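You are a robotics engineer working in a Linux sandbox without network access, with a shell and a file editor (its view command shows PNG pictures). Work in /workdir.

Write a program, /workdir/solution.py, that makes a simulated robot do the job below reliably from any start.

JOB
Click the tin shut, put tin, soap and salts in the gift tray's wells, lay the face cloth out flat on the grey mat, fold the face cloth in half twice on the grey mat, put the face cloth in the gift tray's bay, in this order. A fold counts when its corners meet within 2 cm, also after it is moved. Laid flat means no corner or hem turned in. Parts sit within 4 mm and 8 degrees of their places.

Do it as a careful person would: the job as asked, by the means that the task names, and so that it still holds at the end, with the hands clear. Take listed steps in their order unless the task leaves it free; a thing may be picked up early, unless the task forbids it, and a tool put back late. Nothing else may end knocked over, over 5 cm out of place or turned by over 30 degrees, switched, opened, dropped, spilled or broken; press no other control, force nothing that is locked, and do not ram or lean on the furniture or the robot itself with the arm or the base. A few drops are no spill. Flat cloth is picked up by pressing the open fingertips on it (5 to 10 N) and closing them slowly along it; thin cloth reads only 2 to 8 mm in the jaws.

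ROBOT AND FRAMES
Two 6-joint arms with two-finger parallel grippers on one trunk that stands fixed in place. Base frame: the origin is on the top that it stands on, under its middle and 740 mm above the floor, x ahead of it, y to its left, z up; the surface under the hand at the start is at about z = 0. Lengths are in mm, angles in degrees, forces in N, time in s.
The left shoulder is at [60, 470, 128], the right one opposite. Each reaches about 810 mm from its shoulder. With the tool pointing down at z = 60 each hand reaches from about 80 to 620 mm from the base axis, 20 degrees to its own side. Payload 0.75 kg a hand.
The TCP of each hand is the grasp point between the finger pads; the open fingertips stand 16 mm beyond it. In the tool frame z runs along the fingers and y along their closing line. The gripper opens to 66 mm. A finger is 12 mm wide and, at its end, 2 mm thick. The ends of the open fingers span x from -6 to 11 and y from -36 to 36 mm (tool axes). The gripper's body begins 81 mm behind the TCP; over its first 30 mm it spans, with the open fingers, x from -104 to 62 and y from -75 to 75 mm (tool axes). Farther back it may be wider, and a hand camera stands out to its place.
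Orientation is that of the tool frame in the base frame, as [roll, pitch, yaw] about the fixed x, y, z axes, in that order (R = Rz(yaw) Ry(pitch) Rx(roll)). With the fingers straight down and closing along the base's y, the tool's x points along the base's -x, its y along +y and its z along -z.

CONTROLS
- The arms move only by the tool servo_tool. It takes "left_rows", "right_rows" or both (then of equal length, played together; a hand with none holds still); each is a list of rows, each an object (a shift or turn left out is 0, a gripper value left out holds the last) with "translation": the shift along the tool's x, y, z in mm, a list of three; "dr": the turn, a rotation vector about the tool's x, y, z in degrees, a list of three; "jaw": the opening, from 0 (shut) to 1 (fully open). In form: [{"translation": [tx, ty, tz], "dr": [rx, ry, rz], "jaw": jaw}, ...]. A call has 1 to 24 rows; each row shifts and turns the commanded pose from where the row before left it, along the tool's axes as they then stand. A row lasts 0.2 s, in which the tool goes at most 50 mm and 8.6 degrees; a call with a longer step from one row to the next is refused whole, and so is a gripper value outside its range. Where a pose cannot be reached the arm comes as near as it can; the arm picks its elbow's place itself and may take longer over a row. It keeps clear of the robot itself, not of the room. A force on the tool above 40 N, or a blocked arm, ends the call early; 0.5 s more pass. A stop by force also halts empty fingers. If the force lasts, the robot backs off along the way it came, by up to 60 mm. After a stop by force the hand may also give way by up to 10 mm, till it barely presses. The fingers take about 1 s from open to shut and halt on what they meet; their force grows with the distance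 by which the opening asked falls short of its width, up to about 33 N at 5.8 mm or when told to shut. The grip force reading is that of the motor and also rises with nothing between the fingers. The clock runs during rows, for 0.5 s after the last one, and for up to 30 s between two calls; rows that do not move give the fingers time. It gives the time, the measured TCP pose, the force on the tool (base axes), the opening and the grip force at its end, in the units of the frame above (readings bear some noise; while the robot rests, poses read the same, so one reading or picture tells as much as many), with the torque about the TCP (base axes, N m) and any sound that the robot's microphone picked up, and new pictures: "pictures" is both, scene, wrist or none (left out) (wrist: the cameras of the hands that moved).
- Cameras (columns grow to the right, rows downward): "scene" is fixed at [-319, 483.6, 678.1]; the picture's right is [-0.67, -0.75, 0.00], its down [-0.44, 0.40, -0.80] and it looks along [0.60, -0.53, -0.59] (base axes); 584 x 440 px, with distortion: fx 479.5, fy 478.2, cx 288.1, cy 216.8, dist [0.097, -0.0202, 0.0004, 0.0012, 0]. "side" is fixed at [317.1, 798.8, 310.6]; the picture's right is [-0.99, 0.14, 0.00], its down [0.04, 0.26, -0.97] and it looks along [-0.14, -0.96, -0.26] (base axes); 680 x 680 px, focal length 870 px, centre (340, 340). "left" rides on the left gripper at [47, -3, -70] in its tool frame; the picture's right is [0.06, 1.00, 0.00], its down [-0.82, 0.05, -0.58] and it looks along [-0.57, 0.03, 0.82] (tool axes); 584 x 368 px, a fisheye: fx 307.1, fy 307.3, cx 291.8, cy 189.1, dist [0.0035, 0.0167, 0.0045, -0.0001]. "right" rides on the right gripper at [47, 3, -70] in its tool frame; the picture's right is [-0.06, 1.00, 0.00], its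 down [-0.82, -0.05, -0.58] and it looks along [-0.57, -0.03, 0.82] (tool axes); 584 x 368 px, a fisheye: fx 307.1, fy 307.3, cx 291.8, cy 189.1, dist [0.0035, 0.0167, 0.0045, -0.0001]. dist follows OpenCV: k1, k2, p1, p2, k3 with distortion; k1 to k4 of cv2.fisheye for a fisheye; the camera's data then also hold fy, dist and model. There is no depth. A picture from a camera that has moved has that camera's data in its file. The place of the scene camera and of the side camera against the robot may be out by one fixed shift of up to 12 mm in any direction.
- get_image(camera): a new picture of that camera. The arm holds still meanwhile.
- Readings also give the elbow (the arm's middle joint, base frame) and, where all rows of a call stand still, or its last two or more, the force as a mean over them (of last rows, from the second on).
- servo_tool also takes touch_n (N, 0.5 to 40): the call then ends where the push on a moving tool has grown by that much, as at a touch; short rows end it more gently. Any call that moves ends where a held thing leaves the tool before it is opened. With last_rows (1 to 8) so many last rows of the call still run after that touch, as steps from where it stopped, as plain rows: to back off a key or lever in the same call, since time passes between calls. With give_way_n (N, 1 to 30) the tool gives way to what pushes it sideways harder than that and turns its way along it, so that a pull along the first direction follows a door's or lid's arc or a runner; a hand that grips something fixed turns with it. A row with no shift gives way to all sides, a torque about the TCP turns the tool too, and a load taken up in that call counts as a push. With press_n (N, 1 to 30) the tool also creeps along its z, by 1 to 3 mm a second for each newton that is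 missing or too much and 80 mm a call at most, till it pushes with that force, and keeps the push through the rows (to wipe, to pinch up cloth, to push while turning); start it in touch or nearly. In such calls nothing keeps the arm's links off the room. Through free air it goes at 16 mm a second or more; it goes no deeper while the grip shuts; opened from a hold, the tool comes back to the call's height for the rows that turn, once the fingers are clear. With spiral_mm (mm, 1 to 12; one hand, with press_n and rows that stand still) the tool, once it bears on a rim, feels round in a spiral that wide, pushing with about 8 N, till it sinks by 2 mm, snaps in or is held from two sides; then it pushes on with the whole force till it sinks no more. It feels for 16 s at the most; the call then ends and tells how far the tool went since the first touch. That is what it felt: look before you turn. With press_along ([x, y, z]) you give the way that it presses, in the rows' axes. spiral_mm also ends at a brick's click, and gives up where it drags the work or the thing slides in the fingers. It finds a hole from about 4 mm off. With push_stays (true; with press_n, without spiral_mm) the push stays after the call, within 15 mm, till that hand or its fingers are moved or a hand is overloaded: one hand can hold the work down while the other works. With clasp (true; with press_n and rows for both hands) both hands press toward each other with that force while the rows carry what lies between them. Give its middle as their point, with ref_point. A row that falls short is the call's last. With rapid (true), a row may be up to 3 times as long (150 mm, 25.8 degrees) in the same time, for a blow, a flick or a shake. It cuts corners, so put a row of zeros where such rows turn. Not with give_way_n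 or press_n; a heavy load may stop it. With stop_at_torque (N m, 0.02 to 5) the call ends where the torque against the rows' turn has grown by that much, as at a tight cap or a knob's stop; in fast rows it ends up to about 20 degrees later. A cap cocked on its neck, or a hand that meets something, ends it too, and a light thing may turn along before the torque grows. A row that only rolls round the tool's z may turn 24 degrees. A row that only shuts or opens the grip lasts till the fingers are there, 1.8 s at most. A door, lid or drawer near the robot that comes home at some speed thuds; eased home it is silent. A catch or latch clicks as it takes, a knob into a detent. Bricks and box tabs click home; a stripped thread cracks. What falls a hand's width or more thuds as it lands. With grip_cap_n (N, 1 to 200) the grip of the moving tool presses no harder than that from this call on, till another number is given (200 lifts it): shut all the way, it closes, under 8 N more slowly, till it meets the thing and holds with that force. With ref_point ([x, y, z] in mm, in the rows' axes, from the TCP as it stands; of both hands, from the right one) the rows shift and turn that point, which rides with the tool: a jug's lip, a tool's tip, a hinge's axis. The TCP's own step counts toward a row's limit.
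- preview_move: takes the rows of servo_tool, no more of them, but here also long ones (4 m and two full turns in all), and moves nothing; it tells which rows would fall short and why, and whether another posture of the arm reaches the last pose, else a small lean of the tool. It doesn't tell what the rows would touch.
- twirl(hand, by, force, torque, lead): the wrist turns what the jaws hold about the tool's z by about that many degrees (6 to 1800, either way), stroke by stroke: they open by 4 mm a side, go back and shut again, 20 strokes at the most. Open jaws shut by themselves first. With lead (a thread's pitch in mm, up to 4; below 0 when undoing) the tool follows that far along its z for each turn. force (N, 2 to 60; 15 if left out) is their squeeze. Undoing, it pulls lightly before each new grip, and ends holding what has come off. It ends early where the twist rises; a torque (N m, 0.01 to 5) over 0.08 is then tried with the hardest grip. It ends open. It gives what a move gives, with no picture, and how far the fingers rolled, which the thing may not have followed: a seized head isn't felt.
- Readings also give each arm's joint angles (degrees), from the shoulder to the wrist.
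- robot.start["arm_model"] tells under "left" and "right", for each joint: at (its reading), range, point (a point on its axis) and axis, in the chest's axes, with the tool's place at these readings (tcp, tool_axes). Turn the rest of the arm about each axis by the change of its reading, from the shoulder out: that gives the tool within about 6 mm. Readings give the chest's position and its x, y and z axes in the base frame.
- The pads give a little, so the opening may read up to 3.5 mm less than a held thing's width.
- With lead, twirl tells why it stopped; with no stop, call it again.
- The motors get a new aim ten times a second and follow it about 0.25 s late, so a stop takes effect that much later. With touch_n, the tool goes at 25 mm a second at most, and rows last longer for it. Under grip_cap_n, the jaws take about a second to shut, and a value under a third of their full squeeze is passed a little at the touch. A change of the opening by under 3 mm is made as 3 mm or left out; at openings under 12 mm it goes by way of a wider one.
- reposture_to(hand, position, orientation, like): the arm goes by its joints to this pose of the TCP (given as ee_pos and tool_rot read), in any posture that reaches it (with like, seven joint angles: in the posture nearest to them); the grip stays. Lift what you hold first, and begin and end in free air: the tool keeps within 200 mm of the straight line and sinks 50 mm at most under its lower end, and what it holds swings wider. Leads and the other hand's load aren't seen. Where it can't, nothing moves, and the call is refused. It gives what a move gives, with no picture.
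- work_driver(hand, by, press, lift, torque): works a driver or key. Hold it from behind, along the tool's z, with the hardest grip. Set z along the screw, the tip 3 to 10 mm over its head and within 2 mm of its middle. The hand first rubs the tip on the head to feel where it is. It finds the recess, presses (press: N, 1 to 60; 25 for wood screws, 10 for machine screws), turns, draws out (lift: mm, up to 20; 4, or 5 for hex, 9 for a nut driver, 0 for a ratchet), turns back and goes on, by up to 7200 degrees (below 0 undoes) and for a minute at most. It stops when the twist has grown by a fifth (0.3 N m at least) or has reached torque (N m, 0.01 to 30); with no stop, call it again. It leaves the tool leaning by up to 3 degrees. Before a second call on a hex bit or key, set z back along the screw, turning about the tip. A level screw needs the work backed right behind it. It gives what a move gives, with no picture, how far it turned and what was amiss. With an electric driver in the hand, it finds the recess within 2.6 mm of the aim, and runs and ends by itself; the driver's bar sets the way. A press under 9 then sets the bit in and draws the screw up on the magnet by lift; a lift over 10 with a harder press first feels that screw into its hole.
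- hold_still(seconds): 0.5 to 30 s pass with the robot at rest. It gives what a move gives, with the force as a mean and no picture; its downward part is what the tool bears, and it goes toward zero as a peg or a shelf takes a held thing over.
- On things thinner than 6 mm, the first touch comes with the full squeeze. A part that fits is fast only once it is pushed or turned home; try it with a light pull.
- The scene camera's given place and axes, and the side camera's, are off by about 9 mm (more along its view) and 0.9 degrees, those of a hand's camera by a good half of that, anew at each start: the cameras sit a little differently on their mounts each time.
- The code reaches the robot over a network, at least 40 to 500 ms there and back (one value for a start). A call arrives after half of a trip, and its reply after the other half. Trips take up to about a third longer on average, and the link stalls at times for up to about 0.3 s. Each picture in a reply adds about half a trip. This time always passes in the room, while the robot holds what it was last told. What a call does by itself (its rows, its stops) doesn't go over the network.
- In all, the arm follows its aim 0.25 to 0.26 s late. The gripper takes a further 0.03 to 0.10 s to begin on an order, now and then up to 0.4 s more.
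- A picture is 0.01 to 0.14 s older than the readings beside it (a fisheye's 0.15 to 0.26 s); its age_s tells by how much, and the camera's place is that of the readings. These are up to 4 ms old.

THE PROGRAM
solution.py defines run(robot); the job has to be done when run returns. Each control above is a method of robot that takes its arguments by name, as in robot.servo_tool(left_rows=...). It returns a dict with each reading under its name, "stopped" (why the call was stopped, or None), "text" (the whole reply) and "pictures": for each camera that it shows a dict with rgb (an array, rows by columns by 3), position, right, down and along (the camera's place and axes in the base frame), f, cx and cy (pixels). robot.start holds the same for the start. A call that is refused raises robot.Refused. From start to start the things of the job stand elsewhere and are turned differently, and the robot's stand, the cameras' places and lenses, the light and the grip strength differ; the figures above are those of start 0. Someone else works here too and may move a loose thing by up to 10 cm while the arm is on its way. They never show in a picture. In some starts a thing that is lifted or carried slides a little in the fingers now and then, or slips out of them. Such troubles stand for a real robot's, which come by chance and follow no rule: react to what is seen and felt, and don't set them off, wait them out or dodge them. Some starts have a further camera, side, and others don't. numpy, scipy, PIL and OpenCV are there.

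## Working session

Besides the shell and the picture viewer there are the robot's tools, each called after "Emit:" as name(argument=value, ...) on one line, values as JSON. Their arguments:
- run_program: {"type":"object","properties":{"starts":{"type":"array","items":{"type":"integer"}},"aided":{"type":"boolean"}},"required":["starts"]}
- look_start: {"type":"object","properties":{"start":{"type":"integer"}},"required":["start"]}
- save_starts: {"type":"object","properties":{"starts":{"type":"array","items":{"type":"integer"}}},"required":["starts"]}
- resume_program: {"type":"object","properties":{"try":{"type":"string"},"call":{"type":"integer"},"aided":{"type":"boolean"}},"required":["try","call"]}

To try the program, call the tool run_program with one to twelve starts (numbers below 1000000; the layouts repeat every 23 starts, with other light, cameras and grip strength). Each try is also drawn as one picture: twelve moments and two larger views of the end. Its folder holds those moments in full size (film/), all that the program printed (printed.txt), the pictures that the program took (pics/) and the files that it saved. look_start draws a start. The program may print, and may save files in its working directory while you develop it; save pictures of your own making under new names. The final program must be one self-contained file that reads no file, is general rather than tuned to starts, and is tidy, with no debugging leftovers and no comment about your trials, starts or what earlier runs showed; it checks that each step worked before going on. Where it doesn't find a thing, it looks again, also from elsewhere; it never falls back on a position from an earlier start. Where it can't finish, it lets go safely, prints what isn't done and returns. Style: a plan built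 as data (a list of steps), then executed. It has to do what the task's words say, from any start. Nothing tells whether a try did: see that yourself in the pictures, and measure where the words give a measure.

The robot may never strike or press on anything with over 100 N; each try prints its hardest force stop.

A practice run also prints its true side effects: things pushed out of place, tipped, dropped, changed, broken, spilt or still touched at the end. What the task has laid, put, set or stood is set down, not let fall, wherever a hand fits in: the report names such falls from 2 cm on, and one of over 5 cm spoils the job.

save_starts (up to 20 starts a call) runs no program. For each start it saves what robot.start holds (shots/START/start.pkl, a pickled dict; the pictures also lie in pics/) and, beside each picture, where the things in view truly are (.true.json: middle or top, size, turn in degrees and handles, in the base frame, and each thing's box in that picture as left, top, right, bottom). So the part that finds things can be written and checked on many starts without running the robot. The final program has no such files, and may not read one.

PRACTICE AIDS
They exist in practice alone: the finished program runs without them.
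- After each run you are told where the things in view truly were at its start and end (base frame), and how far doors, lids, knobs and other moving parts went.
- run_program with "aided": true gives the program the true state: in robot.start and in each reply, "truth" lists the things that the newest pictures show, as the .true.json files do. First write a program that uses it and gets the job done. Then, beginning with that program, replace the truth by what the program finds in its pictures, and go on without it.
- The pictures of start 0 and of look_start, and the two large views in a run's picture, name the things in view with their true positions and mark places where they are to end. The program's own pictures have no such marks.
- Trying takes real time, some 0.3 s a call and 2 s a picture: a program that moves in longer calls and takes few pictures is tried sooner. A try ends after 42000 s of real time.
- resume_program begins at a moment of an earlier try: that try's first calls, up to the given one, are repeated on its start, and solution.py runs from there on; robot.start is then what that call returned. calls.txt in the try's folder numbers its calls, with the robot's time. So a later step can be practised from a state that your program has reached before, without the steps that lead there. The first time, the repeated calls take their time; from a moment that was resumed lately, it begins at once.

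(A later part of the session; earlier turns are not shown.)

```bash
cd /workdir && cat src/a_base.py src/h_hands.py
```

```text
import copy
import math

import cv2
import numpy as np
from scipy import ndimage
from scipy.optimize import least_squares
from scipy.spatial.transform import Rotation


class Trouble(Exception):
    """A step that could not be done."""


# ---------------------------------------------------------------- geometry

def turn(vector):
    """Rotation matrix of a rotation vector in degrees."""
    return cv2.Rodrigues(np.radians(np.asarray(vector, float)))[0]


def turn_of(matrix):
    return np.degrees(Rotation.from_matrix(matrix).as_rotvec())


def frame(position, rotation=None):
    matrix = np.eye(4)
    matrix[:3, 3] = position
    if rotation is not None:
        matrix[:3, :3] = rotation
    return matrix


def flat_frame(x, y, yaw, z=0.0):
    return frame([x, y, z], turn([0, 0, yaw]))


def nudge(step):
    """The frame of a shift and a rotation vector, six numbers."""
    return frame(step[:3], turn(step[3:]))


def inverse(matrix):
    return frame(-matrix[:3, :3].T @ matrix[:3, 3], matrix[:3, :3].T)


def carry(matrix, points):
    return np.asarray(points, float) @ matrix[:3, :3].T + matrix[:3, 3]


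def raised(points, z):
    points = np.asarray(points, float)[..., :2]
    return np.concatenate([points, np.full(points.shape[:-1] + (1,), float(z))], -1)


def norm(vector):
    return np.linalg.norm(vector, axis=-1)


def unit(vector):
    vector = np.asarray(vector, float)
    return vector / (norm(vector)[..., None] + 1e-12)


def bearing(vector):
    return math.degrees(math.atan2(vector[1], vector[0]))


def heading(angle):
    return np.array([math.cos(math.radians(angle)), math.sin(math.radians(angle))])


def across(vector):
    """The vector turned left by a right angle."""
    vector = np.asarray(vector, float)
    return np.stack([-vector[..., 1], vector[..., 0]], -1)


def wrap(angle, period=360.0):
    return (angle + period / 2) % period - period / 2


def distance_to_leg(point, start, end):
    way = end - start
    return norm(start + way * np.clip((point - start) @ way / (way @ way + 1e-9), 0, 1) - point)


def outside_box(points, centre, size):
    """How far points lie outside a box; below 0 inside it."""
    return (np.abs(points[..., :2] - np.asarray(centre)) - np.asarray(size) / 2).max(-1)


# ---------------------------------------------------------------- cameras

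class Camera:
    """A picture with its lens; `place` takes camera axes to the base frame."""

    def __init__(self, picture):
        axes = np.array([picture["right"], picture["down"], picture["along"]], float).T
        self.rgb = np.asarray(picture["rgb"])
        self.place = frame(picture["position"], Rotation.from_matrix(axes).as_matrix())
        self.focal = np.array([picture["f"], picture.get("fy", picture["f"])], float)
        self.centre = np.array([picture["cx"], picture["cy"]], float)
        self.dist = np.array(picture.get("dist", np.zeros(5)), float)
        self.fisheye = picture.get("model") == "fisheye"

    def _stretch(self, angle):
        k, square = self.dist, angle * angle
        return 1 + square * (k[0] + square * (k[1] + square * (k[2] + square * k[3])))

    def project(self, local):
        """Pixels of points given in camera axes."""
        if self.fisheye:
            radius = np.hypot(local[..., 0], local[..., 1]) + 1e-9
            angle = np.arctan2(radius, local[..., 2])
            flat = local[..., :2] * (angle * self._stretch(angle) / radius)[..., None]
        else:
            k, depth = self.dist, np.maximum(local[..., 2], 1e-3)
            x, y = local[..., 0] / depth, local[..., 1] / depth
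            square = np.minimum(x * x + y * y, 2.0)
            gain = 1 + square * (k[0] + square * (k[1] + square * k[4]))
            flat = np.stack([x * gain + 2 * k[2] * x * y + k[3] * (square + 2 * x * x),
                             y * gain + k[2] * (square + 2 * y * y) + 2 * k[3] * x * y], -1)
        return flat * self.focal + self.centre

    def pixels(self, points):
        return self.project(carry(inverse(self.place), points))

    def rays(self, pixels):
        """Unit rays of pixels, in camera axes."""
        pixels = np.asarray(pixels, float)
        flat = (pixels - self.centre) / self.focal
        if self.fisheye:
            radius = norm(flat) + 1e-9
            angle = radius
            for _ in range(8):
                angle = radius / self._stretch(angle)
            return np.concatenate([flat * (np.sin(angle) / radius)[..., None], np.cos(angle)[..., None]], -1)
        rays = raised(flat, 1)
        for _ in range(6):
            rays[..., :2] += (pixels - self.project(rays)) / self.focal
        return unit(rays)

    def on_plane(self, pixels, z):
        """Where the pixels' rays meet the level plane at height z."""
        rays = self.rays(pixels) @ self.place[:3, :3].T
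        return self.place[:3, 3] + rays * ((z - self.place[2, 3]) / np.minimum(rays[..., 2], -1e-3))[..., None]


# ---------------------------------------------------------------- arms

DOWN = np.diag([-1.0, 1.0, -1.0])
TIP = np.array([3.5, 0.0, 15.5])
FULL_GAP = 66.0
JOINTS = [0, 1, 3, 4, 5, 6]
JOINT_LAG = np.array([0.1, 0.52, 0.35, 0.07, 0.1, 0.06])


def stance(point, z, yaw, lean=(0.0, 0.0)):
    """A hand's pose: the point between the fingertips, the way its camera faces, and
    the level vector (degrees) by which the fingers point away from straight down."""
    return np.array([point[0], point[1], z, yaw, lean[0], lean[1]], float)


def tool_frame(pose):
    rotation = turn([pose[5], -pose[4], 0]) @ turn([0, 0, pose[3]]) @ DOWN
    return frame(pose[:3] - rotation @ TIP, rotation)


def shifted(pose, shift=(0.0, 0.0), up=0.0):
    return pose + np.array([shift[0], shift[1], up, 0, 0, 0])


class Arm:
    """One arm's kinematics, its readings and the joint offsets found by calibration."""

    def __init__(self, side, start):
        model = start["arm_model"][side]
        chest = frame(start["chest position"], np.array(start["chest axes"], float).T)
        self.side = side
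        self.zero = np.array(model["at"], float)[JOINTS]
        self.limits = np.array(model["range"], float)[JOINTS]
        self.points = carry(chest, np.array(model["point"])[JOINTS])
        self.axes = unit(np.array(model["axis"], float)[JOINTS]) @ chest[:3, :3].T
        self.home = chest @ frame(model["tcp"], Rotation.from_matrix(np.array(model["tool_axes"]).T).as_matrix())
        self.base = self.points[0, :2]
        self.span = norm(self.points[2] - self.points[1]) + norm(self.points[4] - self.points[2])
        self.hand_length = norm(self.home[:3, 3] - self.points[4])
        self.offsets = np.zeros(6)
        self.update(start)
        self.given_mount = inverse(self.read) @ Camera(start["pictures"][side]).place
        self.mount = self.given_mount
        self.goal = self.pose()
        self.aimed, self.drift = self.joints, np.zeros(6)

    def update(self, reply):
        side = self.side
        rotation = Rotation.from_euler("xyz", reply[side + "_tool_rot"], degrees=True).as_matrix()
        self.read = frame(reply[side + "_ee_pos"], rotation)
        self.joints = np.array(reply[side + "_joint angles"], float)[JOINTS]
        self.force = np.array(reply[side + "_ft_force"], float)
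        self.gap = float(reply[side + "_finger_gap"])
        self.grip = float(reply[side + "_grasp_force"])

    def chain(self, joints):
        """The tool's frame and each joint's axis and point at these joint angles."""
        moved, axes, points = np.eye(4), [], []
        for axis, point, angle in zip(self.axes, self.points, joints - self.zero):
            axes.append(moved[:3, :3] @ axis)
            points.append(carry(moved, point))
            rotation = turn(axis * angle)
            moved = moved @ frame(point - rotation @ point, rotation)
        return moved @ self.home, np.array(axes), np.array(points)

    def tool(self, joints):
        return self.chain(joints)[0]

    def solve(self, target, joints):
        """Joint angles for a tool frame, starting from `joints`, and the miss in mm."""
        for _ in range(40):
            now, axes, points = self.chain(joints)
            miss = np.r_[target[:3, 3] - now[:3, 3], 200 * np.radians(turn_of(target[:3, :3] @ now[:3, :3].T))]
            if norm(miss) < 0.02:
                break
            slope = np.r_[np.cross(axes, now[:3, 3] - points).T, 200 * axes.T]
            step = np.degrees(np.linalg.solve(slope.T @ slope + 25 * np.eye(6), slope.T @ miss))
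            joints = np.clip(joints + step * min(1.0, 20 / np.abs(step).max()), *self.limits.T)
        return joints, norm(miss)

    def correction(self, joints, offsets=None):
        """Takes a frame on the hand from where it is read to where it truly is."""
        offsets = self.offsets if offsets is None else offsets
        return self.tool(joints + offsets) @ inverse(self.tool(joints))

    def true_tool(self):
        return self.correction(self.joints) @ self.read

    def outward(self, point):
        """Bearing of a point from the arm's base."""
        return bearing(np.asarray(point[:2]) - self.base)

    def facing(self, point, yaw, period=360.0):
        """The equivalent of `yaw` that turns the wrist least at that point."""
        ahead = self.outward(point)
        return ahead + wrap(yaw - ahead, period)

    def pose(self):
        tool = self.true_tool()
        fingers = tool[:3, 2]
        lean = unit(fingers[:2]) * math.degrees(math.atan2(norm(fingers[:2]), -fingers[2]))
        upright = turn([lean[1], -lean[0], 0]).T @ tool[:3, :3]
        tip = carry(tool, TIP)
        return stance(tip, tip[2], self.facing(tip, bearing(-upright[:, 0])), lean)

    def posture(self, pose):
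        """Joint angles for a pose, elbow up and wrist unflipped, and the miss in mm."""
        joints = self.zero.copy()
        swing = self.outward(pose) - self.outward(self.home[:3, 3])
        joints[0] += swing * self.axes[0, 2]
        joints[5] += (pose[3] - swing - bearing(-self.home[:3, 0])) * self.axes[5, 2]
        return self.solve(tool_frame(pose), np.clip(joints, *self.limits.T))

    def reaches(self, pose):
        """Whether the pose is within reach, with room at the joints' ends."""
        wrist = carry(tool_frame(pose), [0, 0, -self.hand_length])
        if norm(wrist - self.points[1]) > self.span - 12 or abs(pose[3] - self.outward(pose)) > 175:
            return False
        joints, miss = self.posture(pose)
        room = np.minimum(joints - self.limits[:, 0], self.limits[:, 1] - joints)
        return bool(miss < 0.5 and room.min() > 6 and joints[4] > 12)


# ---------------------------------------------------------------- cloth moves

class Hands:
    """The ways of looking at, sliding, pinching and laying cloth."""

    VIEWS = ((470, 150, -20), (520, -150, -20), (520, 90, -20), (540, -90, -20), (540, 0, -20))

    def __init__(self, world):
        self.world, self.rig = world, world.rig
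        self.left, self.right = world.arms

    def glance(self, arm, point, distance, twist, tilt, height):
        """The cloth in two pictures from one pose, the fingers open and shut, each filling in the other."""
        self.world.park(self.left if arm is self.right else self.right)
        camera = self.world.look(arm, point, distance, twist, tilt, 25)
        if camera is None:
            return None
        self.rig.stay([arm], 6, jaw=0, pictures="wrist")
        shut = self.world.camera(arm)
        darker = cv2.GaussianBlur(brightness(camera.rgb) - brightness(shut.rgb), (0, 0), 1.5) > 30
        hidden = ndimage.binary_dilation(ndimage.binary_opening(darker, iterations=2), iterations=4)
        shut.rgb = np.where(hidden[..., None], camera.rgb, shut.rgb)
        return ClothView(shut, height)

    def view(self, arm, point, height=CLOTH_HEIGHT, scale=1.0):
        """The most complete view that can be had of the cloth near a point; None if it does not show."""
        best = None
        for distance, twist, tilt in self.VIEWS:
            view = self.glance(arm, point, distance * scale, twist, tilt, height)
            if view is None or view.area < 3000:
                if best is None and view is not None:
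                    return None
                continue
            print("   view", view.middle, "area %.2f" % (view.area / CLOTH_SIDE ** 2), "open %.2f" % view.open.mean())  # DEBUG
            best = view if best is None or view.open.mean() > best.open.mean() else best
            if view.whole:
                break
            point = view.middle
        return best

    def fits(self, arm, pose):
        return self.world.headroom(pose) > 6 and self.world.can_stand(arm, pose, 20)

    def leaned(self, arm, pose, axis=None, most=45):
        """The pose with the least added lean that suits the arm, along `axis` if given; None if there is none."""
        ways = [heading(arm.outward(pose) + more) for more in (0, 45, -45, 90, -90, 135, -135, 180)]
        for lean in range(0, most + 1, 3):
            for way in (ways if axis is None else [axis, -axis])[:None if lean else 1]:
                candidate = pose + np.r_[0, 0, 0, 0, way * lean]
                if self.fits(arm, candidate):
                    return candidate
        return None

    def reach(self, arm, pose, axis=None):
        found = self.leaned(arm, pose, axis)
        if found is None:
            print("! unreachable", arm.side, pose)  # DEBUG
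            raise Trouble("the face cloth is out of the " + arm.side + " hand's reach")
        return found

    def come_down(self, poses, gap, height):
        """Bring the fingertips from above to `height` over their poses."""
        if len(poses) == 1:
            self.world.park(self.left if self.right in poses else self.right)
        return all(self.world.travel(arm, self.reach(arm, shifted(pose, up=60)), jaw=gap, rest=0)
                   for arm, pose in sorted(poses.items(), key=lambda item: item[0] is self.left)) and all(
            self.rig.move({arm: [shifted(pose, up=up)] for arm, pose in poses.items()}, speed=70, rest=0)
            for up in (height + 8, height))

    def rise(self, arms, jaw=None):
        self.rig.move({arm: [self.leaned(arm, shifted(arm.goal, up=50)) if self.fits(arm, arm.goal)
                             else shifted(arm.goal, up=50)] for arm in arms}, speed=120, rest=0, jaw=jaw)

    def slide(self, strokes, force=4.0, height=9):
        """Press shut fingertips on the cloth and draw it along; `strokes` gives each arm's line of points."""
        paths = {}
        for arm, points in strokes.items():
            side = 1 if arm is self.right else -1
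            paths[arm] = np.array([self.reach(arm, stance(point, 0, 90 * side, (-6, 8 * side)) if len(strokes) > 1
                                              else stance(point, 0, arm.outward(np.mean(points, 0))))
                                   for point in points])
        if self.come_down({arm: path[0] for arm, path in paths.items()}, 0, height):
            run = np.r_[0, np.cumsum(np.max([norm(np.diff(path[:, :2], axis=0)) for path in paths.values()], 0) + 1)]
            marks = np.r_[np.linspace(0, run[-1], int(np.clip(run[-1] / 18, 3, 16)) + 1)[1:], run[-1]]
            self.rig.play({arm: [None] * 7 + [shifted(np.array([np.interp(mark, run, values) for values in path.T]),
                                                      up=height) for mark in marks]
                           for arm, path in paths.items()}, press_n=force)
        self.rise(strokes)

    def pinch(self, grips, height=8.0, force=6.0, gap=64.0):
        """Press the open fingertips on the cloth and close them along it; True if every hand holds some."""
        if self.come_down(grips, gap, height):
            self.rig.stay(grips, 11, jaw=[gap] * 7 + [gap * 2 / 3, gap / 3, 0], press_n=force)
        print("!  gaps", [arm.gap for arm in grips])  # DEBUG
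        return self.holds(grips)

    def holds(self, arms):
        return all(2.5 < arm.gap < 40 for arm in arms)

    @staticmethod
    def laying(end, way, run, lean, length=140):
        """The poses by which hanging cloth is drawn out along `way`; the fingers point back at the end."""
        shares = np.array([-0.05, 0.0, 0.2, 0.4, 0.6, 0.8, 1.0])
        heights = np.array([157, 132, 90, 54, 24, 2, 0]) * length / 140 + end[2]
        return [np.r_[end[:2] + way * run * (share - 1), height, end[3], end[4:] - way * lean * np.clip(share / 0.8, 0, 1)]
                for share, height in zip(shares, heights)]

    def carry(self, paths, speed):
        return self.rig.move(paths, speed=speed) and self.holds(paths)

    def let_go(self, arms, gap):
        """Open the jaws and draw the fingers back along their own line."""
        self.rig.stay(arms, 3, jaw=gap)
        backs = {arm: arm.goal - np.r_[45 * tool_frame(arm.goal)[:3, 2], 0, 0, 0] for arm in arms}
        self.rig.move({arm: [back, shifted(back, up=45)] for arm, back in backs.items()}, speed=90, rest=0)
```

```bash
cd /workdir && cat src/i_folder.py dev/y.py dev/e13.py dev/tell.py
```

```text
# ---------------------------------------------------------------- laying out, folding and packing the cloth

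class Folder:
    """The steps with the face cloth."""

    FIRST_BIAS, FIRST_RUN, FIRST_LEAN = 0.0, 170, 40
    SECOND_BIAS, SECOND_RUN, SECOND_LEAN = (0.0, 0.0), 220, 35

    def __init__(self, world, packer):
        self.world, self.packer, self.hands = world, packer, Hands(world)
        self.left, self.right = world.arms
        self.tray_home = self.goal = self.view = None

    # ------------------------------------------------------------ room on the mat

    def tray_edge(self):
        """How far to the right the tray reaches."""
        return carry(self.world.tray, raised(box_corners((0, 0), TRAY_SIZE), 0))[:, 1].min()

    def make_room(self):
        """Choose the cloth's place on the mat, and slide the tray off it if need be."""
        mat, slack = self.world.mat[:2, 3], (np.array(MAT_SIZE) - CLOTH_SIDE) / 2 - 10
        self.goal = np.array([mat[0] + slack[0], np.clip(-195, mat[1] - slack[1], mat[1] + slack[1])])
        lack = self.goal[1] + CLOTH_SIDE / 2 + 15 - self.tray_edge()
        if lack > 0:
            self.tray_home = self.world.tray[:2, 3] if self.tray_home is None else self.tray_home
            self.packer.slide_tray(self.world.tray[:2, 3] + [0, lack + 25])

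    def put_tray_back(self):
        if self.tray_home is not None:
            self.packer.slide_tray(self.tray_home)

    # ------------------------------------------------------------ seeing

    def find(self, point=None, height=CLOTH_HEIGHT, scale=1.0):
        """Look at the cloth where it is expected, else all over the table."""
        spots = [(self.right, self.goal + offset) for offset in ([80, -280], [0, 0], [220, -100], [120, -450])]
        spots += [(self.left, self.world.tray[:2, 3]), (self.left, np.array([400.0, 150.0]))]
        for arm, spot in ([] if point is None else [(self.right, point)]) + spots:
            self.view = self.hands.view(arm, spot, height, scale)
            if self.view is not None:
                return self.view
            scale = 1.0
        raise Trouble("the face cloth could not be found")

    def lies_flat(self):
        sheet = Sheet(self.view.outline)
        print("!  sheet %.2f" % (self.view.area / CLOTH_SIDE ** 2), sheet.sides.round(), "%.1f" % sheet.misfit, self.view.whole, tell(self))  # DEBUG
        return self.view.whole and sheet.misfit < 13 and np.abs(sheet.sides - CLOTH_SIDE).max() < 12

    def goal_corners(self, inset=0.0):
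        return np.roll(box_corners(self.goal, np.full(2, CLOTH_SIDE - 2 * inset)), -1, 0)

    def lies_in_place(self):
        sheet = Sheet(self.view.outline)
        return norm(sheet.corners - self.goal_corners()).max() < 35 and outside_box(
            carry(inverse(self.world.mat), raised(sheet.corners, 0)), (0, 0), MAT_SIZE).max() < 4

    # ------------------------------------------------------------ laying out

    def draw_out(self):
        """Draw the heap by its best corner to the far left of the mat."""
        end = self.goal + [200, 115]
        corners = [corner for corner in self.view.corners() if corner.flaw < 6]
        print("   corners", [(c.point.round(), round(c.inward), round(float(c.flaw), 1)) for c in corners])  # DEBUG
        if corners:
            start = min(corners, key=lambda corner: corner.flaw + norm(corner.point - end) / 40).inside(22)
        else:
            start = self.view.front(unit(end - self.view.middle), 18)
        self.hands.slide({self.right: (start, end)})
        self.find(end + unit(start - end) * 150)

    def near_hem(self):
        """Two neighbouring corners, left and right, by which both hands can draw the cloth to its place."""
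        corners = [corner for corner in self.view.corners() if corner.flaw < 6]
        print("   corners", [(c.point.round(), round(c.inward), round(float(c.flaw), 1)) for c in corners])  # DEBUG
        pairs = [(a, b) for a in corners for b in corners
                 if 200 < norm(a.point - b.point) < 295 and abs(wrap(bearing(a.point - b.point) - 90)) < 60
                 and (self.view.middle - a.point) @ across(b.point - a.point) > 0
                 and self.hands.leaned(self.left, stance(a.inside(24), 0, -90), most=30) is not None]
        return min(pairs, key=lambda pair: pair[0].flaw + pair[1].flaw, default=None)

    def spread(self, hem):
        """Draw the hem taut and square to the mat, then toward the robot."""
        starts, ends = [corner.inside(24) for corner in hem], self.goal_corners(17)[2:] + [[0, 10], [0, -5]]
        x = max(min(start[0] for start in starts) - 10, ends[0][0])
        self.hands.slide({arm: (start, np.array([x, end[1]]), end)
                          for arm, start, end in zip((self.left, self.right), starts, ends)})
        self.find(self.goal)

    def free_run(self, start, way, most):
        """How far a fingertip can draw the cloth that way before it nears the tray, the robot or the wall."""
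        for length in range(0, int(most), 10):
            point = start + way * (length + 10)
            if (point[0] > 530 and way[0] > 0 or point[0] < 110 and way[0] < 0
                    or point[1] > self.goal[1] + 115 and way[1] > 0 or point[1] < -580 and way[1] < 0
                    or not 175 < norm(point - self.right.base) < 660):
                return length
        return most

    def draw(self, way, length):
        start = self.view.front(way, 18)
        shift = way * self.free_run(start, way, length)
        print("!  draw", start.round(), shift.round())  # DEBUG
        self.hands.slide({self.right: (start, start + shift)})
        self.find(self.view.middle + shift)

    def unroll(self):
        """Draw the cloth away from what is turned under, which rolls out behind it."""
        square = self.view.full_square()
        rim = np.vstack([line_edge(a, b, 10)[:, :2] for a, b in zip(square, np.roll(square, -1, 0))] + [square])
        lack = np.maximum(outside_polygon(rim, self.view.outline), 0.1)
        way = -unit(lack ** 2 @ (rim - square.mean(0)))
        length = 2 * lack.max() + 90
        short = length - self.free_run(self.view.front(way, 18), way, length)
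        if short > 30:
            self.draw(-way, short)
        self.draw(way, length)

    def lay_flat(self):
        self.find()
        self.draw_out()
        self.smooth()

    def smooth(self):
        spread = False
        for _ in range(8):
            flat, hem = self.lies_flat(), self.near_hem()
            if flat and self.lies_in_place():
                return
            if flat:
                sheet = Sheet(self.view.outline)
                shift = self.goal - sheet.middle
                if hem and (norm(shift) < 50 or unit(shift)[0] < -0.6):
                    self.spread((sheet.corner(2), sheet.corner(3)))
                else:
                    shift += [110, -15]
                    self.draw(unit(shift), norm(shift))
            elif hem and not spread:
                self.spread(hem)
                spread = True
            else:
                self.unroll()
        raise Trouble("the face cloth would not lie flat")

    # ------------------------------------------------------------ folding

    def fold_once(self):
        """Lift the cloth's middle line by its ends and lay it over, so that the halves lie on each other."""
        hands, sheet = self.hands, Sheet(self.view.outline)
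        way, side = sheet.ahead, across(sheet.ahead)
        grips, paths = {}, {}
        for arm, ends, inward in ((self.left, [1, 2], -side), (self.right, [0, 3], side)):
            point = sheet.corners[ends].mean(0) + way * self.FIRST_BIAS + inward * 16
            pose = stance(point, 0, bearing(inward), inward * 8)
            grips[arm] = hands.reach(arm, pose, inward)
            path = hands.laying(shifted(pose, way * 55, 18), way, self.FIRST_RUN, self.FIRST_LEAN)
            paths[arm] = [hands.reach(arm, step, inward) for step in [shifted(pose, up=35), shifted(pose, -way * 25, 110)] + path]
        done = hands.pinch(grips) and hands.carry(paths, 100)
        hands.let_go(grips, 22)
        self.find(sheet.middle, 8.0, 0.85)
        strip = Sheet(self.view.outline)
        print("!  strip", strip.sides.round(), "%.1f" % strip.misfit, tell(self))  # DEBUG
        if not done or strip.misfit > 12 or strip.size[0] > 160 or not 265 < strip.size[1] < 297:
            raise Trouble("the first fold's corners do not meet")

def grab(H,grips,draws=None,height=8.0,force=5.0,gap=60.0,upright=True,pictures=None):
    rig=H.rig
    if H.come_down(grips,gap,height):
        opts=dict(press_n=force)
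        if len(grips)==1:
            arm,pose=next(iter(grips.items()))
            if norm(pose[4:])>15: opts['press_along']=(tool_frame(pose)[:3,:3].T@[0,0,-1.]).tolist()
        if draws is None: rig.stay(grips,11,jaw=[gap]*7+[gap*2/3,gap/3,0],pictures=pictures,**opts)
        else:
            us=np.arange(1,7)/6
            rig.play({a:[None]*7+[shifted(p,draws[a]*u,height) for u in us]+[None] for a,p in grips.items()},jaw=[gap]*7+list(gap*(1-us)),pictures=pictures,**opts)
    print('!  gaps',[a.gap for a in grips])
    return H.holds(grips)
def trueC(F):
    t=corners_now(F.world.rig); return np.array(t['own_corners'],float)
def both_views(F):
    for c in('side','scene'): F.world.rig.robot.get_image(camera=c)
def corner_grips(H,sheet,ks,kind,depth,gap):
    G,D={},{}
    for arm,k in zip((H.left,H.right),ks):
        c=sheet.corners[k]; d=unit(sheet.middle-c); deep=sheet.ahead*np.sign(d@sheet.ahead); hem=unit(d-deep*(d@deep))
        if kind=='diag': p,line,tilt,D[arm]=c+d*(depth-gap/2),d,4,d*(gap/2-3)
        elif kind=='par': p,line,tilt,D[arm]=c+deep*10+hem*(depth-gap/2),hem,4*(depth<gap),hem*(gap/2-3)
        elif kind=='edge': p,line,tilt,D[arm]=c+hem*12+deep*(depth-gap/2),deep,4*(depth<gap),deep*(gap/2-3)
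        else: p,line,tilt,D[arm]=c+d*depth,across(d),0,d*0
        yaw=arm.facing(p,bearing(line)+90,180)
        G[arm]=shifted(H.reach(arm,stance(p+D[arm],0,yaw,-line*tilt),across(line)),-D[arm]); G[arm]=H.reach(arm,G[arm],across(line))
    return G,D
def safe(H,arm,p,axis=None):
    q=H.leaned(arm,p,axis,30)
    if q is None: q=H.leaned(arm,p,None,40); print('! bent',arm.side,p.round(),None if q is None else (q-p)[4:].round())
    return p if q is None else q
def fold_under(F,kind="diag",depth=50,gap=60,low=72,zend=13,stay=True):
    H=F.hands; rig=H.rig; L,R=H.left,H.right; sheet=Sheet(F.view.outline); way=sheet.ahead; side=across(way)
    C=trueC(F); order=[int(np.argmin(norm(C[:,:2]-c))) for c in sheet.corners]; off=(sheet.corners-C[order,:2]).mean(0); print('   off',off,order)
    G,D=corner_grips(H,sheet,(1,0),kind,depth,gap)
    if not grab(H,G,D,gap=gap,pictures='wrist'): print('! no grip')
    G={a:shifted(p,D[a]) for a,p in G.items()}; rel={a:G[a][:2]-sheet.corners[k] for a,k in((L,1),(R,0))}
    print('   at',[(a.pose()-G[a]).round(1) for a in G],tell(F))
    at=lambda a,x,z:safe(H,a,shifted(G[a],way*x,z))
    if not H.carry({a:[at(a,x,z) for x,z in((-3,35),(-15,140),(0,290))] for a in G},130): print('! lost')
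    print('! hang',tell(F))
    if not H.carry({a:[at(a,x,z) for x,z in((-15,258),(-80,195),(-160,125),(-225,low),(-195,low))] for a in G},120): print('! lost')
    print('! half',tell(F))
    def target():
        C=trueC(F); return {a:C[order[k],:2]+off+rel[a] for a,k in((L,2),(R,3))}
    T=target(); end=lambda a,x,z:safe(H,a,np.r_[T[a]+way*x,z,G[a][3:]])
    rig.move({a:[end(a,-60,low-10),end(a,-18,40)] for a in G},speed=90,rest=2,pictures='wrist')
    T0=T; T=target(); print('! moved',[(T[a]-T0[a]).round() for a in G])
    for x,z in((-4,zend+8),(0,zend)): rig.move({a:[end(a,x,z)] for a in G},speed=60,rest=1,pictures='wrist' if x==0 else None)
    print('! down',[a.gap for a in G],tell(F))
    us=np.arange(1,6)/5; E={a:end(a,0,zend) for a in G}
    if stay: rig.play({a:[shifted(E[a],-D[a]*u) for u in us]+[None] for a in G},jaw=list(gap*us))
    else: rig.stay(G,4,jaw=gap)
    H.rise(G); print('! under',tell(F))
    return sheet.middle+way*10
def fold_over(F,kind='anti',depth=24,gap=60,sweep=20,lean1=15,spin=0):
    H=F.hands; rig=H.rig; L,R=H.left,H.right; sheet=Sheet(F.view.outline); way=sheet.ahead; side=across(way)
    G,D=corner_grips(H,sheet,(2,3),kind,depth,gap)
    if not grab(H,G,D,gap=gap,pictures='wrist'): print('! no grip')
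    G={a:shifted(p,D[a]) for a,p in G.items()}; mirror=lambda v:v-2*way*(v@way)
    E={a:np.r_[sheet.corners[e]+mirror(G[a][:2]-sheet.corners[k]),0,G[a][3]+sg*spin,-way*lean1] for a,k,e,sg in((L,2,1,1),(R,3,0,-1))}
    D={a:mirror(d) for a,d in D.items()}
    arc=lambda a,t:safe(H,a,shifted(G[a]+(E[a]-G[a])*(1-math.cos(t))/2,up=105*math.sin(t)+28*t/math.pi))
    if not H.carry({a:[arc(a,t) for t in np.linspace(0,math.pi,9)[1:]] for a in G},110): print('! lost')
    print('! down',tell(F)); E={a:a.goal.copy() for a in G}; us=np.arange(1,7)/6
    rig.play({a:[safe(H,a,shifted(E[a],(-D[a]+way*sweep)*u,-8*u)) for u in us]+[None] for a in G},jaw=list(gap*np.minimum(us*1.5,1)))
    H.rise(G); print('! over',tell(F))
    return sheet.middle+way*70
def fold_two(F,left=True,depth=57,gap=62,b=8,lean0=0,lean1=65,H2=105,zend=32,more=0,force=5):
    H=F.hands; rig=H.rig; R=H.right; strip=Sheet(F.view.outline); c=strip.corners
    first,last=(c[1],c[0]) if left else (c[0],c[1])
    way=unit(c[1]+c[2]-c[0]-c[3]); inw=across(way); D=inw*(gap/2-3); way=-way if left else way
    p=first+way*b+inw*(depth-gap/2); tilt=-inw*(7 if depth<gap else 0); yaw=R.facing(p,bearing(way if left else -way))
    while lean0>0 and not all(H.fits(R,stance(p+D*u,z,yaw,way*lean0+tilt)) for u in(0,1) for z in(4,70)): lean0-=2
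    G=H.reach(R,stance(p,0,yaw,way*lean0+tilt),way) if lean0<=0 else stance(p,0,yaw,way*lean0+tilt)
    q=last-way*(b-more)+inw*(depth-3)
    while lean1>-20 and not all(H.fits(R,stance(q+way*u-D*(u>0),zend+z,yaw,-way*lean1)) for u,z in((0,0),(35,12),(0,50))): lean1-=2
    print('! leans',lean0,lean1)
    if not grab(H,{R:G},{R:D},height=15+lean0/9,force=force,gap=gap,pictures='wrist'): print('! no grip')
    G=shifted(G,D); print('   at',(R.pose()-G).round(1),tell(F)); G[2]=R.goal[2]
    E=stance(q,zend,G[3],-way*lean1)
    def arc(t):
        p=G+(E-G)*(1-math.cos(t))/2; p[2]+=H2*math.sin(t); p[4:]=G[4:]+(E[4:]-G[4:])*np.clip((t-.3)/2.4,0,1); return safe(H,R,p,way) if t<3.1 else p
    path=[arc(t) for t in np.linspace(0,math.pi,11)[1:]]
    if not H.carry({R:path[:5]},100): print('! lost')
    print('! apex',tell(F))
    if not rig.move({R:path[5:]},speed=90,rest=2,pictures='wrist'): print('! stop')
    print('! down2',R.gap,tell(F,way)); E=R.goal.copy(); us=np.arange(1,6)/5
    rig.play({R:[shifted(E,-D*u) for u in us]+[None]},jaw=list(gap*us),pictures='wrist'); print('! open',tell(F,way))
    rig.go(R,shifted(R.goal,way*35,12),safe(H,R,shifted(R.goal,way*40,70),way),speed=70,rest=0); print('! two',tell(F,way))
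    return strip.middle+way*70,way
def pack(F,point,way,depth=24,gap=66,force=2.5):
    H=F.hands; rig=H.rig; W=F.world; left=way[1]>0; A=H.left if left else H.right
    F.find(point,14.,0.7); sq=Sheet(F.view.outline); print('! sq',sq.sides.round(),'%.1f'%sq.misfit)
    c=sq.corners[1 if left else 0]; d=unit(sq.middle-c); p=c+d*depth
    G=H.reach(A,stance(p,0,A.facing(p,bearing(d),180)),d)
    if not grab(H,{A:G},None,height=5,force=force,gap=gap,pictures='wrist'): print('! no grip')
    print('! took',tell(F,way)); g=A.goal.copy(); g[2]=0
    if not H.carry({A:[safe(H,A,shifted(g,d*a,z)) for a,z in((3,45),(25,110),(70,180),(90,235))]},90): print('! lost')
    print('! Chang',tell(F,way))
    bay=carry(W.tray,raised(BAY_CENTRE,0))[:2] if left else F.goal+[0,70]; best=None
    for k in range(4) if left else [1]:
        e=heading((bearing(W.tray[:,0]) if left else 180)+45+90*k); end=bay-e*(99-depth)
        yaw=g[3]+wrap(bearing(e)-bearing(d)); yaw=A.facing(end,yaw)
        path=H.laying(stance(end,BAY_FLOOR*left+10,yaw),-e,180,0,175); path=[H.leaned(A,q,None,20) for q in [shifted(path[0],up=25)]+path]
        if all(q is not None for q in path):
            cost=abs(yaw-g[3])+3*max(norm(q[4:]) for q in path)
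            if best is None or cost<best[0]: best=(cost,path,e)
    if best is None: raise Trouble('no way into the bay')
    _,path,e=best; w2=turn([0,0,bearing(e)-bearing(d)])[:2,:2]@way
    W.travel(A,path[0],height=225,speed=120)
    if not H.carry({A:path[1:]},90): print('! lost')
    print('! Claid',tell(F,w2)); rig.stay([A],4,jaw=gap); H.rise([A]); W.park(A); print('! bay',tell(F,w2),carry(inverse(W.tray),trueC(F))[:,:2].mean(0).round()); both_views(F)

STARTS=[0,1,3,4,5,6,7,9,11,12,13,16]
ONE=[('O',{}),('O',dict(kind='par',depth=57)),('U',{}),('U',dict(depth=40)),('O',dict(spin=45,lean1=25)),('U',dict(kind='par',depth=57)),
     ('U',dict(stay=False)),('U',dict(depth=57,low=95)),('U',dict(kind='edge',depth=50)),('U',dict(depth=45,zend=18)),('U',dict(low=55)),('O',dict(kind='diag',depth=38,spin=-45,sweep=30,lean1=0))]
TWO=[dict(),dict(depth=74),dict(left=False,lean0=50,b=20),dict(left=False,depth=74,lean0=50,b=20),dict(depth=45),dict(lean0=25,b=14),
     dict(depth=74,lean0=25,b=14),dict(left=False,lean0=50,b=12,depth=45),dict(depth=76,force=9),dict(lean0=25,b=14,depth=45),dict(lean0=25,b=8,zend=42),dict(b=16)]
def run(robot):
    s,rig,W,L,R=quick(robot); v=STARTS.index(s)
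    P=Packer(W); F=Folder(W,P); H=F.hands
    rig.move({arm:[W.rest_pose(arm)] for arm in W.arms},speed=220,jaw=FULL_GAP)
    try:
        F.make_room(); F.lay_flat(); kind,kw=ONE[v]; print('! V',kind,kw,TWO[v])
        point=(fold_under if kind=='U' else fold_over)(F,**kw)
        F.find(point,8.,0.85); strip=Sheet(F.view.outline); print('! strip',strip.sides.round(),'%.1f'%strip.misfit)
        point,way=fold_two(F,**TWO[v]); both_views(F)
        pack(F,point,way)
    except Trouble as e: print('! trouble',e)
ECHO=0

def corners_now(rig,cam='side'):
    r=rig.robot
    o=r.get_image(camera=cam if cam in r.start['pictures'] else 'scene'); t=truth(o,'face cloth')
    if t is None: t=truth(r.get_image(camera='scene'),'face cloth')
    return t
def tell(F,way=None):
    t=corners_now(F.world.rig)
    if t is None: return 'unseen'
    C=np.array(t['own_corners']); print('   cloth',C.astype(int).tolist(),t['lies_open'],t['top_z'])
    D=norm(C[:,None,:2]-C[None,:,:2]); o=t['lies_open']
    if D.max()<120:
        a=np.array([0,1.]) if way is None else way; Q=(C[:,:2]-C[:,:2].mean(0))@np.array([a,-across(a)]).T
        return '<4:%.0f al%s ac%s z%s top%.0f>'%(D.max(),Q[:,0].round().astype(int),Q[:,1].round().astype(int),C[:,2].astype(int),t['top_z'])
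    if max(D[1,2],D[0,3])<60: return '<2: %s %s>'%((C[2]-C[1]).astype(int),(C[3]-C[0]).astype(int))
    return '<%.2f %s>'%(o,norm(C-np.roll(C,-1,0)).round().astype(int))
```

```bash
cd /workdir && cat src/b_rig.py src/d_world.py
```

```text
# ---------------------------------------------------------------- motion

class Rig:
    """Both arms, moved along paths of true poses."""

    def __init__(self, robot):
        self.robot = robot
        self.left, self.right = Arm("left", robot.start), Arm("right", robot.start)
        self.reply = robot.start
        self.snaps = 0

    def call(self, name, **arguments):
        self.reply = getattr(self.robot, name)(**arguments)
        for arm in (self.left, self.right):
            arm.update(self.reply)
        self.snaps += any("snap" in line or "click" in line
                          for line in self.reply["text"].splitlines() if line.startswith("heard"))
        return self.reply

    def move(self, paths, speed=160.0, rest=1, jaw=None, **options):
        """Play `paths` (arm: list of poses, of equal length) together; True if not stopped."""
        tracks = {arm: [] for arm in paths}
        last = {arm: arm.goal for arm in paths}
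        for poses in zip(*paths.values()):
            steps = [pose - last[arm] for arm, pose in zip(paths, poses)]
            count = max(1, *(math.ceil(max(norm(step[:3]) / (0.2 * speed), norm(step[3:]) / 7.0) - 1e-6)
                             for step in steps))
            for arm, step in zip(paths, steps):
                tracks[arm] += [last[arm] + step * (k + 1) / count for k in range(count)]
                last[arm] = tracks[arm][-1]
        return self.play({arm: track + track[-1:] * rest for arm, track in tracks.items()}, jaw, **options)

    def go(self, arm, *poses, **options):
        return self.move({arm: poses}, **options)

    def lower(self, arm, pose, heights, **options):
        """Come down on a pose by steps; each step mends what the joints' friction left of the last."""
        return all(self.go(arm, shifted(pose, up=height), speed=60, **options) for height in heights)

    def stay(self, arms, count=1, jaw=None, **options):
        """Rows that stand still: to work the jaws, to press, or for a picture."""
        return self.play({arm: [None] * count for arm in arms}, jaw, **options)

    def play(self, tracks, jaw=None, pictures=None, **options):
        length = len(next(iter(tracks.values())))
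        for first in range(0, length, 24):
            arguments = dict(options)
            if pictures and first + 24 >= length:
                arguments["pictures"] = pictures
            for arm, track in tracks.items():
                gaps = jaw.get(arm) if isinstance(jaw, dict) else jaw
                gaps = list(gaps) if np.ndim(gaps) else [gaps]
                gaps = (gaps + gaps[-1:] * length)[first:first + 24]
                arguments[arm.side + "_rows"] = self.rows(arm, track[first:first + 24], gaps)
            reply = self.call("servo_tool", **arguments)
            stopped = reply["stopped"] or ("out of reach" in reply["text"]
                                           and any(norm((arm.pose() - arm.goal)[:3]) > 15 for arm in tracks))
            if stopped or "press_n" in options:
                for arm in tracks:
                    arm.goal = arm.pose()
            if stopped:
                return False
        return True

    @staticmethod
    def rows(arm, track, gaps):
        """Rows that take the arm through true poses (None stands still), leading each joint by its lag."""
        joints, _ = arm.solve(arm.read, arm.joints)
        joints = joints - 0.4 * np.clip(joints - arm.aimed, -0.2, 0.2)
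        rows, command = [], arm.tool(joints + arm.drift * JOINT_LAG)
        for pose, gap in zip(track, gaps):
            shift = spin = np.zeros(3)
            if pose is not None:
                wanted = arm.solve(tool_frame(pose), joints + arm.offsets)[0] - arm.offsets
                arm.drift = np.clip(arm.drift + (wanted - joints) / 0.12, -1, 1)
                joints, arm.aimed, arm.goal = wanted, wanted, pose
                step = inverse(command) @ arm.tool(joints + arm.drift * JOINT_LAG)
                shift, spin = (part * min(1.0, most / (norm(part) + 1e-9))
                               for part, most in ((step[:3, 3], 49.5), (turn_of(step[:3, :3]), 8.5)))
                command = command @ nudge(np.r_[shift, spin])
            rows.append({"translation": shift.tolist(), "dr": spin.tolist()})
            if gap is not None:
                rows[-1]["jaw"] = float(np.clip(gap / FULL_GAP, 0, 1))
        return rows


# ---------------------------------------------------------------- looking and calibrating

HAND_POINTS = np.array([[x, y, z] for x, y, z in (
    (3, -36, 12), (3, 36, 12), (3, -50, -45), (3, 50, -45), (25, -75, -85), (25, 75, -85), (-25, -75, -85),
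    (-25, 75, -85), (62, 0, -85), (-104, -25, -95), (-104, 25, -95), (-104, 0, -140), (0, 0, -140), (0, 0, -200))])


def room_for_hand(pose, bases):
    """How far a hand at this pose stays from the mast and the arms' bases."""
    points = carry(tool_frame(pose), HAND_POINTS)
    mast = norm(points[:, :2] + np.outer(np.maximum(points[:, 2] - 80, 0), [0.3, 0]))
    room = (mast - np.where(points[:, 2] < 95, 50, 25)).min()
    for base in bases:
        room = min(room, (norm(points[:, :2] - base) - np.where(points[:, 2] < 25, 112, 90)).min())
    return room


class Sighting:
    """A shape seen by a hand's camera, with the arm's readings at that moment."""

    def __init__(self, arm, thing, fit, play):
        self.arm, self.thing, self.local = arm, thing, fit.local
        self.joints, self.read = arm.joints, arm.read
        spread = 0.36 * np.linalg.inv(fit.information + np.diag([1e-3] * 3 + [1e-2] * 3))
        spread += np.diag(np.repeat(play, 3) ** 2)
        self.whiten = np.linalg.cholesky(np.linalg.inv(spread)).T


class World:
    """Where tray and mat are, and the arms' calibration against them."""

    def __init__(self, rig):
        self.rig = rig
        self.arms = (rig.left, rig.right)
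        self.places = {}
        self.sightings = []

    @property
    def tray(self):
        return self.places[TRAY]

    @property
    def mat(self):
        return self.places[MAT]

    def can_stand(self, arm, pose, room=15):
        return room_for_hand(pose, [other.base for other in self.arms]) > room and arm.reaches(pose)

    def headroom(self, pose):
        """How far the hand's body stays above the tray and the filled wells."""
        points = carry(inverse(self.tray) @ tool_frame(pose), HAND_POINTS[2:])
        tops = np.where(outside_box(points, (0, 0), TRAY_SIZE) < 12, TRAY_TOP, 0.0)
        tops[outside_box(points, (0, TIN_WELL[1]), (186, 60)) < 18] = 68
        return (points[:, 2] - tops).min()

    def rest_pose(self, arm):
        """Out of the other arm's way, high over the table."""
        point = arm.base + [210, -0.1 * arm.base[1]]
        return stance(point, 220, arm.outward(point))

    def park(self, arm, **options):
        rest = self.rest_pose(arm)
        if norm(arm.goal[:3] - rest[:3]) > 5 and not self.travel(arm, rest, **options):
            free = stance(arm.goal[:2] + [60, 0], arm.goal[2] + 80, arm.goal[3])
            if not (self.rig.go(arm, free, speed=80) and self.travel(arm, rest, **options)):
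                raise Trouble("the " + arm.side + " arm is held up")

    def within_reach(self, arm, pose):
        """The pose, drawn at its height toward the arm's rest as far as it must be."""
        way = (self.rest_pose(arm) - pose) * [1, 1, 0, 1, 1, 1]
        return next((pose + way * share for share in np.arange(0, 1, 0.04) if arm.reaches(pose + way * share)), pose)

    def travel(self, arm, pose, height=110, speed=220, **options):
        """Go to a pose by way of a safe height."""
        path = []
        if norm(pose[:2] - arm.goal[:2]) > 30:
            first, last = (shifted(end, up=max(height - end[2], 0)) for end in (arm.goal, pose))
            count = math.ceil(max(norm((last - first)[:3]) / 88, norm((last - first)[3:]) / 21))
            shares = np.linspace(0, 1, count + 1)[int(arm.goal[2] >= height):count + int(pose[2] < height)]
            path = [self.within_reach(arm, first + (last - first) * share) for share in shares]
        return self.rig.go(arm, *path, pose, speed=speed, **options)

    def vantage(self, arm, target, distance, twist, tilt, aim):
        """A pose near the wished one whose camera sees `target` at the angle `aim` from the fingers' line."""
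        wishes = sorted(((abs(more) / 30 + abs(lean) / 8 + (1 - near) * 14, more, lean, near)
                         for more in range(-150, 151, 30) for lean in (-16, -8, 0, 8, 16, 32, 48)
                         for near in (1.0, 0.9, 0.8)))
        for _, more, lean, near in wishes:
            yaw = arm.outward(target) + twist + more
            pose = stance((0, 0), 0, yaw, heading(yaw) * (tilt + lean))
            tool = tool_frame(pose)
            sight = tool[:3, :3] @ turn([0, -aim, 0])[:, 2]
            pose[:3] += raised(target, 0) - sight * distance * near - carry(tool, arm.mount[:3, 3])
            if pose[2] > 100 and abs(tilt + lean) < 40 and self.can_stand(arm, pose, 40):
                return pose
        return None

    def camera(self, arm):
        """The arm's newest picture, placed by the calibration."""
        if arm.side not in self.rig.reply["pictures"]:
            self.rig.stay([arm], 2, pictures="wrist")
        camera = Camera(self.rig.reply["pictures"][arm.side])
        camera.place = arm.true_tool() @ arm.mount
        return camera

    def look(self, arm, target, distance, twist, tilt, aim=30):
        """A picture of the target by that arm's camera, or None if it cannot get there."""
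        pose = self.vantage(arm, target, distance, twist, tilt, aim)
        if pose is None:
            return None
        other = self.arms[arm is self.arms[0]]
        if norm(other.goal[:2] - pose[:2]) < 330:
            self.park(other)
        self.travel(arm, pose, rest=2, jaw=FULL_GAP, pictures="wrist")
        return self.camera(arm)

    def clear_for(self, thing, camera):
        """The pixels in which nothing known hides the thing's edges."""
        clear = clear_mask(camera.rgb) & ~ndimage.binary_dilation(cloth_mask(camera.rgb), iterations=4)
        if thing is MAT and TRAY in self.places:
            clear &= ~box_mask(camera, self.tray, TRAY_SIZE, TRAY_TOP, 15)
        return clear

    def level(self, place):
        return flat_frame(place[0, 3], place[1, 3], bearing(place[:, 0]))

    def discover(self, arm, thing, spots, part):
        """Search the table for a thing, from one spot after another."""
        for spot, twist in spots:
            for _ in range(2):
                camera = self.look(arm, spot, 430, twist, -28)
                if camera is None:
                    break
                fit = thing.find(camera, self.clear_for(thing, camera))
                if thing.trusts(fit, part):
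                    self.places[thing] = self.level(camera.place @ fit.local)
                    self.note(arm, thing, fit)
                    return True
                if not thing.trusts(fit, 0.2):
                    break
                spot = (camera.place @ fit.local)[:2, 3]
        return False

    def note(self, arm, thing, fit):
        self.sightings.append(Sighting(arm, thing, fit, (0.1, 0.05) if thing is None else (0.7, 0.15)))
        self.adjust()

    def sight(self, arm, thing, camera):
        """Add the picture's view of a thing that is already known to the calibration."""
        clear = self.clear_for(thing, camera)
        fit = max((thing.fit(camera, self.places[thing], reach, clear) for reach in (8, 24)),
                  key=lambda fit: fit.agreed)
        if thing.trusts(fit, 0.25) and norm((camera.place @ fit.local - self.places[thing])[:3, 3]) < 45:
            self.note(arm, thing, fit)
            return True
        return False

    def follow_tray(self, camera, hidden=False, search=False):
        """Update the tray's place from a picture; False if the picture does not bear it out."""
        clear = clear_mask(camera.rgb) & ~ndimage.binary_dilation(cloth_mask(camera.rgb) | hidden, iterations=4)
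        fits = [TRAY.fit(camera, self.tray, reach, clear, True) for reach in (8, 24)]
        if search and max(fit.share for fit in fits) < 0.5:
            fits += [TRAY.fit(camera, place, 12, clear, True) for place in TRAY.search(camera, clear)]
        for fit in sorted(fits, key=lambda fit: -fit.agreed * fit.share):
            place = self.level(camera.place @ fit.local)
            share, agreed = (0.3, 25) if norm((place - self.tray)[:2, 3]) < 8 else (0.5, 70)
            print("   tray", fit.agreed, "%.2f" % fit.share, (inverse(self.tray) @ place)[:2, 3])  # DEBUG
            if fit.share > share and fit.agreed > agreed:
                self.places[TRAY] = place
                return True
        return False

    def sight_fingers(self, arm, camera):
        """Tie the camera to the fingertips that it sees."""
        fit = finger_edges(arm.gap).fit(camera, camera.place @ inverse(arm.mount), 8, np.ones(camera.rgb.shape[:2]))
        if fit.share > 0.8:
            self.note(arm, None, fit)

    def adjust(self):
        """Fit joint offsets, camera mounts and the things' places to all sightings."""
        things = list(self.places)
        priors = np.tile([1.0, 0.7, 0.7, 2.5, 2.5, 2.5, 5, 5, 5, 0.5, 0.5, 0.5], 2)

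        def unpack(values):
            arms = {arm: (part[:6], arm.given_mount @ nudge(part[6:]))
                    for arm, part in zip(self.arms, values[:24].reshape(2, 12))}
            places = {thing: self.places[thing] @ flat_frame(*part)
                      for thing, part in zip(things, values[24:].reshape(-1, 3))}
            return arms, places

        def misses(values):
            arms, places = unpack(values)
            rows = [values[:24] / priors]
            for seen in self.sightings:
                offsets, mount = arms[seen.arm]
                expected = inverse(mount)
                if seen.thing is not None:
                    expected = expected @ inverse(seen.arm.correction(seen.joints, offsets) @ seen.read)
                    expected = expected @ places[seen.thing]
                miss = expected @ inverse(seen.local)
                rows.append(seen.whiten @ np.r_[miss[:3, 3], turn_of(miss[:3, :3])])
            return np.concatenate(rows)

        mounts = [inverse(arm.given_mount) @ arm.mount for arm in self.arms]
        values = [np.r_[arm.offsets, mount[:3, 3], turn_of(mount[:3, :3])] for arm, mount in zip(self.arms, mounts)]
        solved = least_squares(misses, np.concatenate(values + [np.zeros(3 * len(things))]),
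                               loss="soft_l1", f_scale=2.0, max_nfev=12, ftol=1e-3)
        arms, self.places = unpack(solved.x)
        for arm, (offsets, mount) in arms.items():
            before = arm.pose()
            arm.offsets, arm.mount = offsets, mount
            arm.goal = arm.goal + arm.pose() - before
        print("   adjust", len(self.sightings), "chi %.2f" % np.abs(solved.fun).mean(), np.abs(solved.fun).max().round(1), solved.x[:24], self.tray[:2, 3])  # DEBUG

    def survey(self):
        """Find tray and mat, and calibrate each arm on several views of them."""
        left, right = self.arms
        self.rig.move({arm: [self.rest_pose(arm)] for arm in self.arms}, speed=220, jaw=FULL_GAP)
        if not self.discover(left, TRAY, [((260, 170), 90), ((260, 20), 150), ((200, 280), -150), ((400, 170), 150),
                                          ((150, 120), 150)], 0.45):
            raise Trouble("the gift tray was not found")
        for distance, twist, tilt in ((350, 150, -25), (260, 60, -5), (240, -30, 0), (330, -130, -15)):
            camera = self.look(left, self.tray[:2, 3], distance, twist, tilt)
            if camera is not None and self.sight(left, TRAY, camera) and tilt >= -5:
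                camera.place = left.true_tool() @ left.mount
                self.sight_fingers(left, camera)
        if not self.discover(right, MAT, [((190, -170), -150), ((190, -170), 150), ((300, -250), -150),
                                          ((250, -50), -150), ((250, -350), 150)], 0.5):
            raise Trouble("the grey mat was not found")
        between = (self.tray[:2, 3] + self.mat[:2, 3]) / 2
        for arm, target, distance, twist, tilt in (
                (right, self.mat[:2, 3], 370, -60, -20), (right, between, 350, 0, 10),
                (right, self.mat[:2, 3], 400, 60, -20), (right, self.mat[:2, 3], 310, 150, -5),
                (left, between, 380, -150, -35), (left, self.mat[:2, 3], 370, 0, 12)):
            camera = self.look(arm, target, distance, twist, tilt)
            for thing in (MAT, TRAY) if camera is not None else ():
                self.sight(arm, thing, camera)
                camera.place = arm.true_tool() @ arm.mount
            if camera is not None and arm is right and tilt >= -5:
                self.sight_fingers(arm, camera)
```

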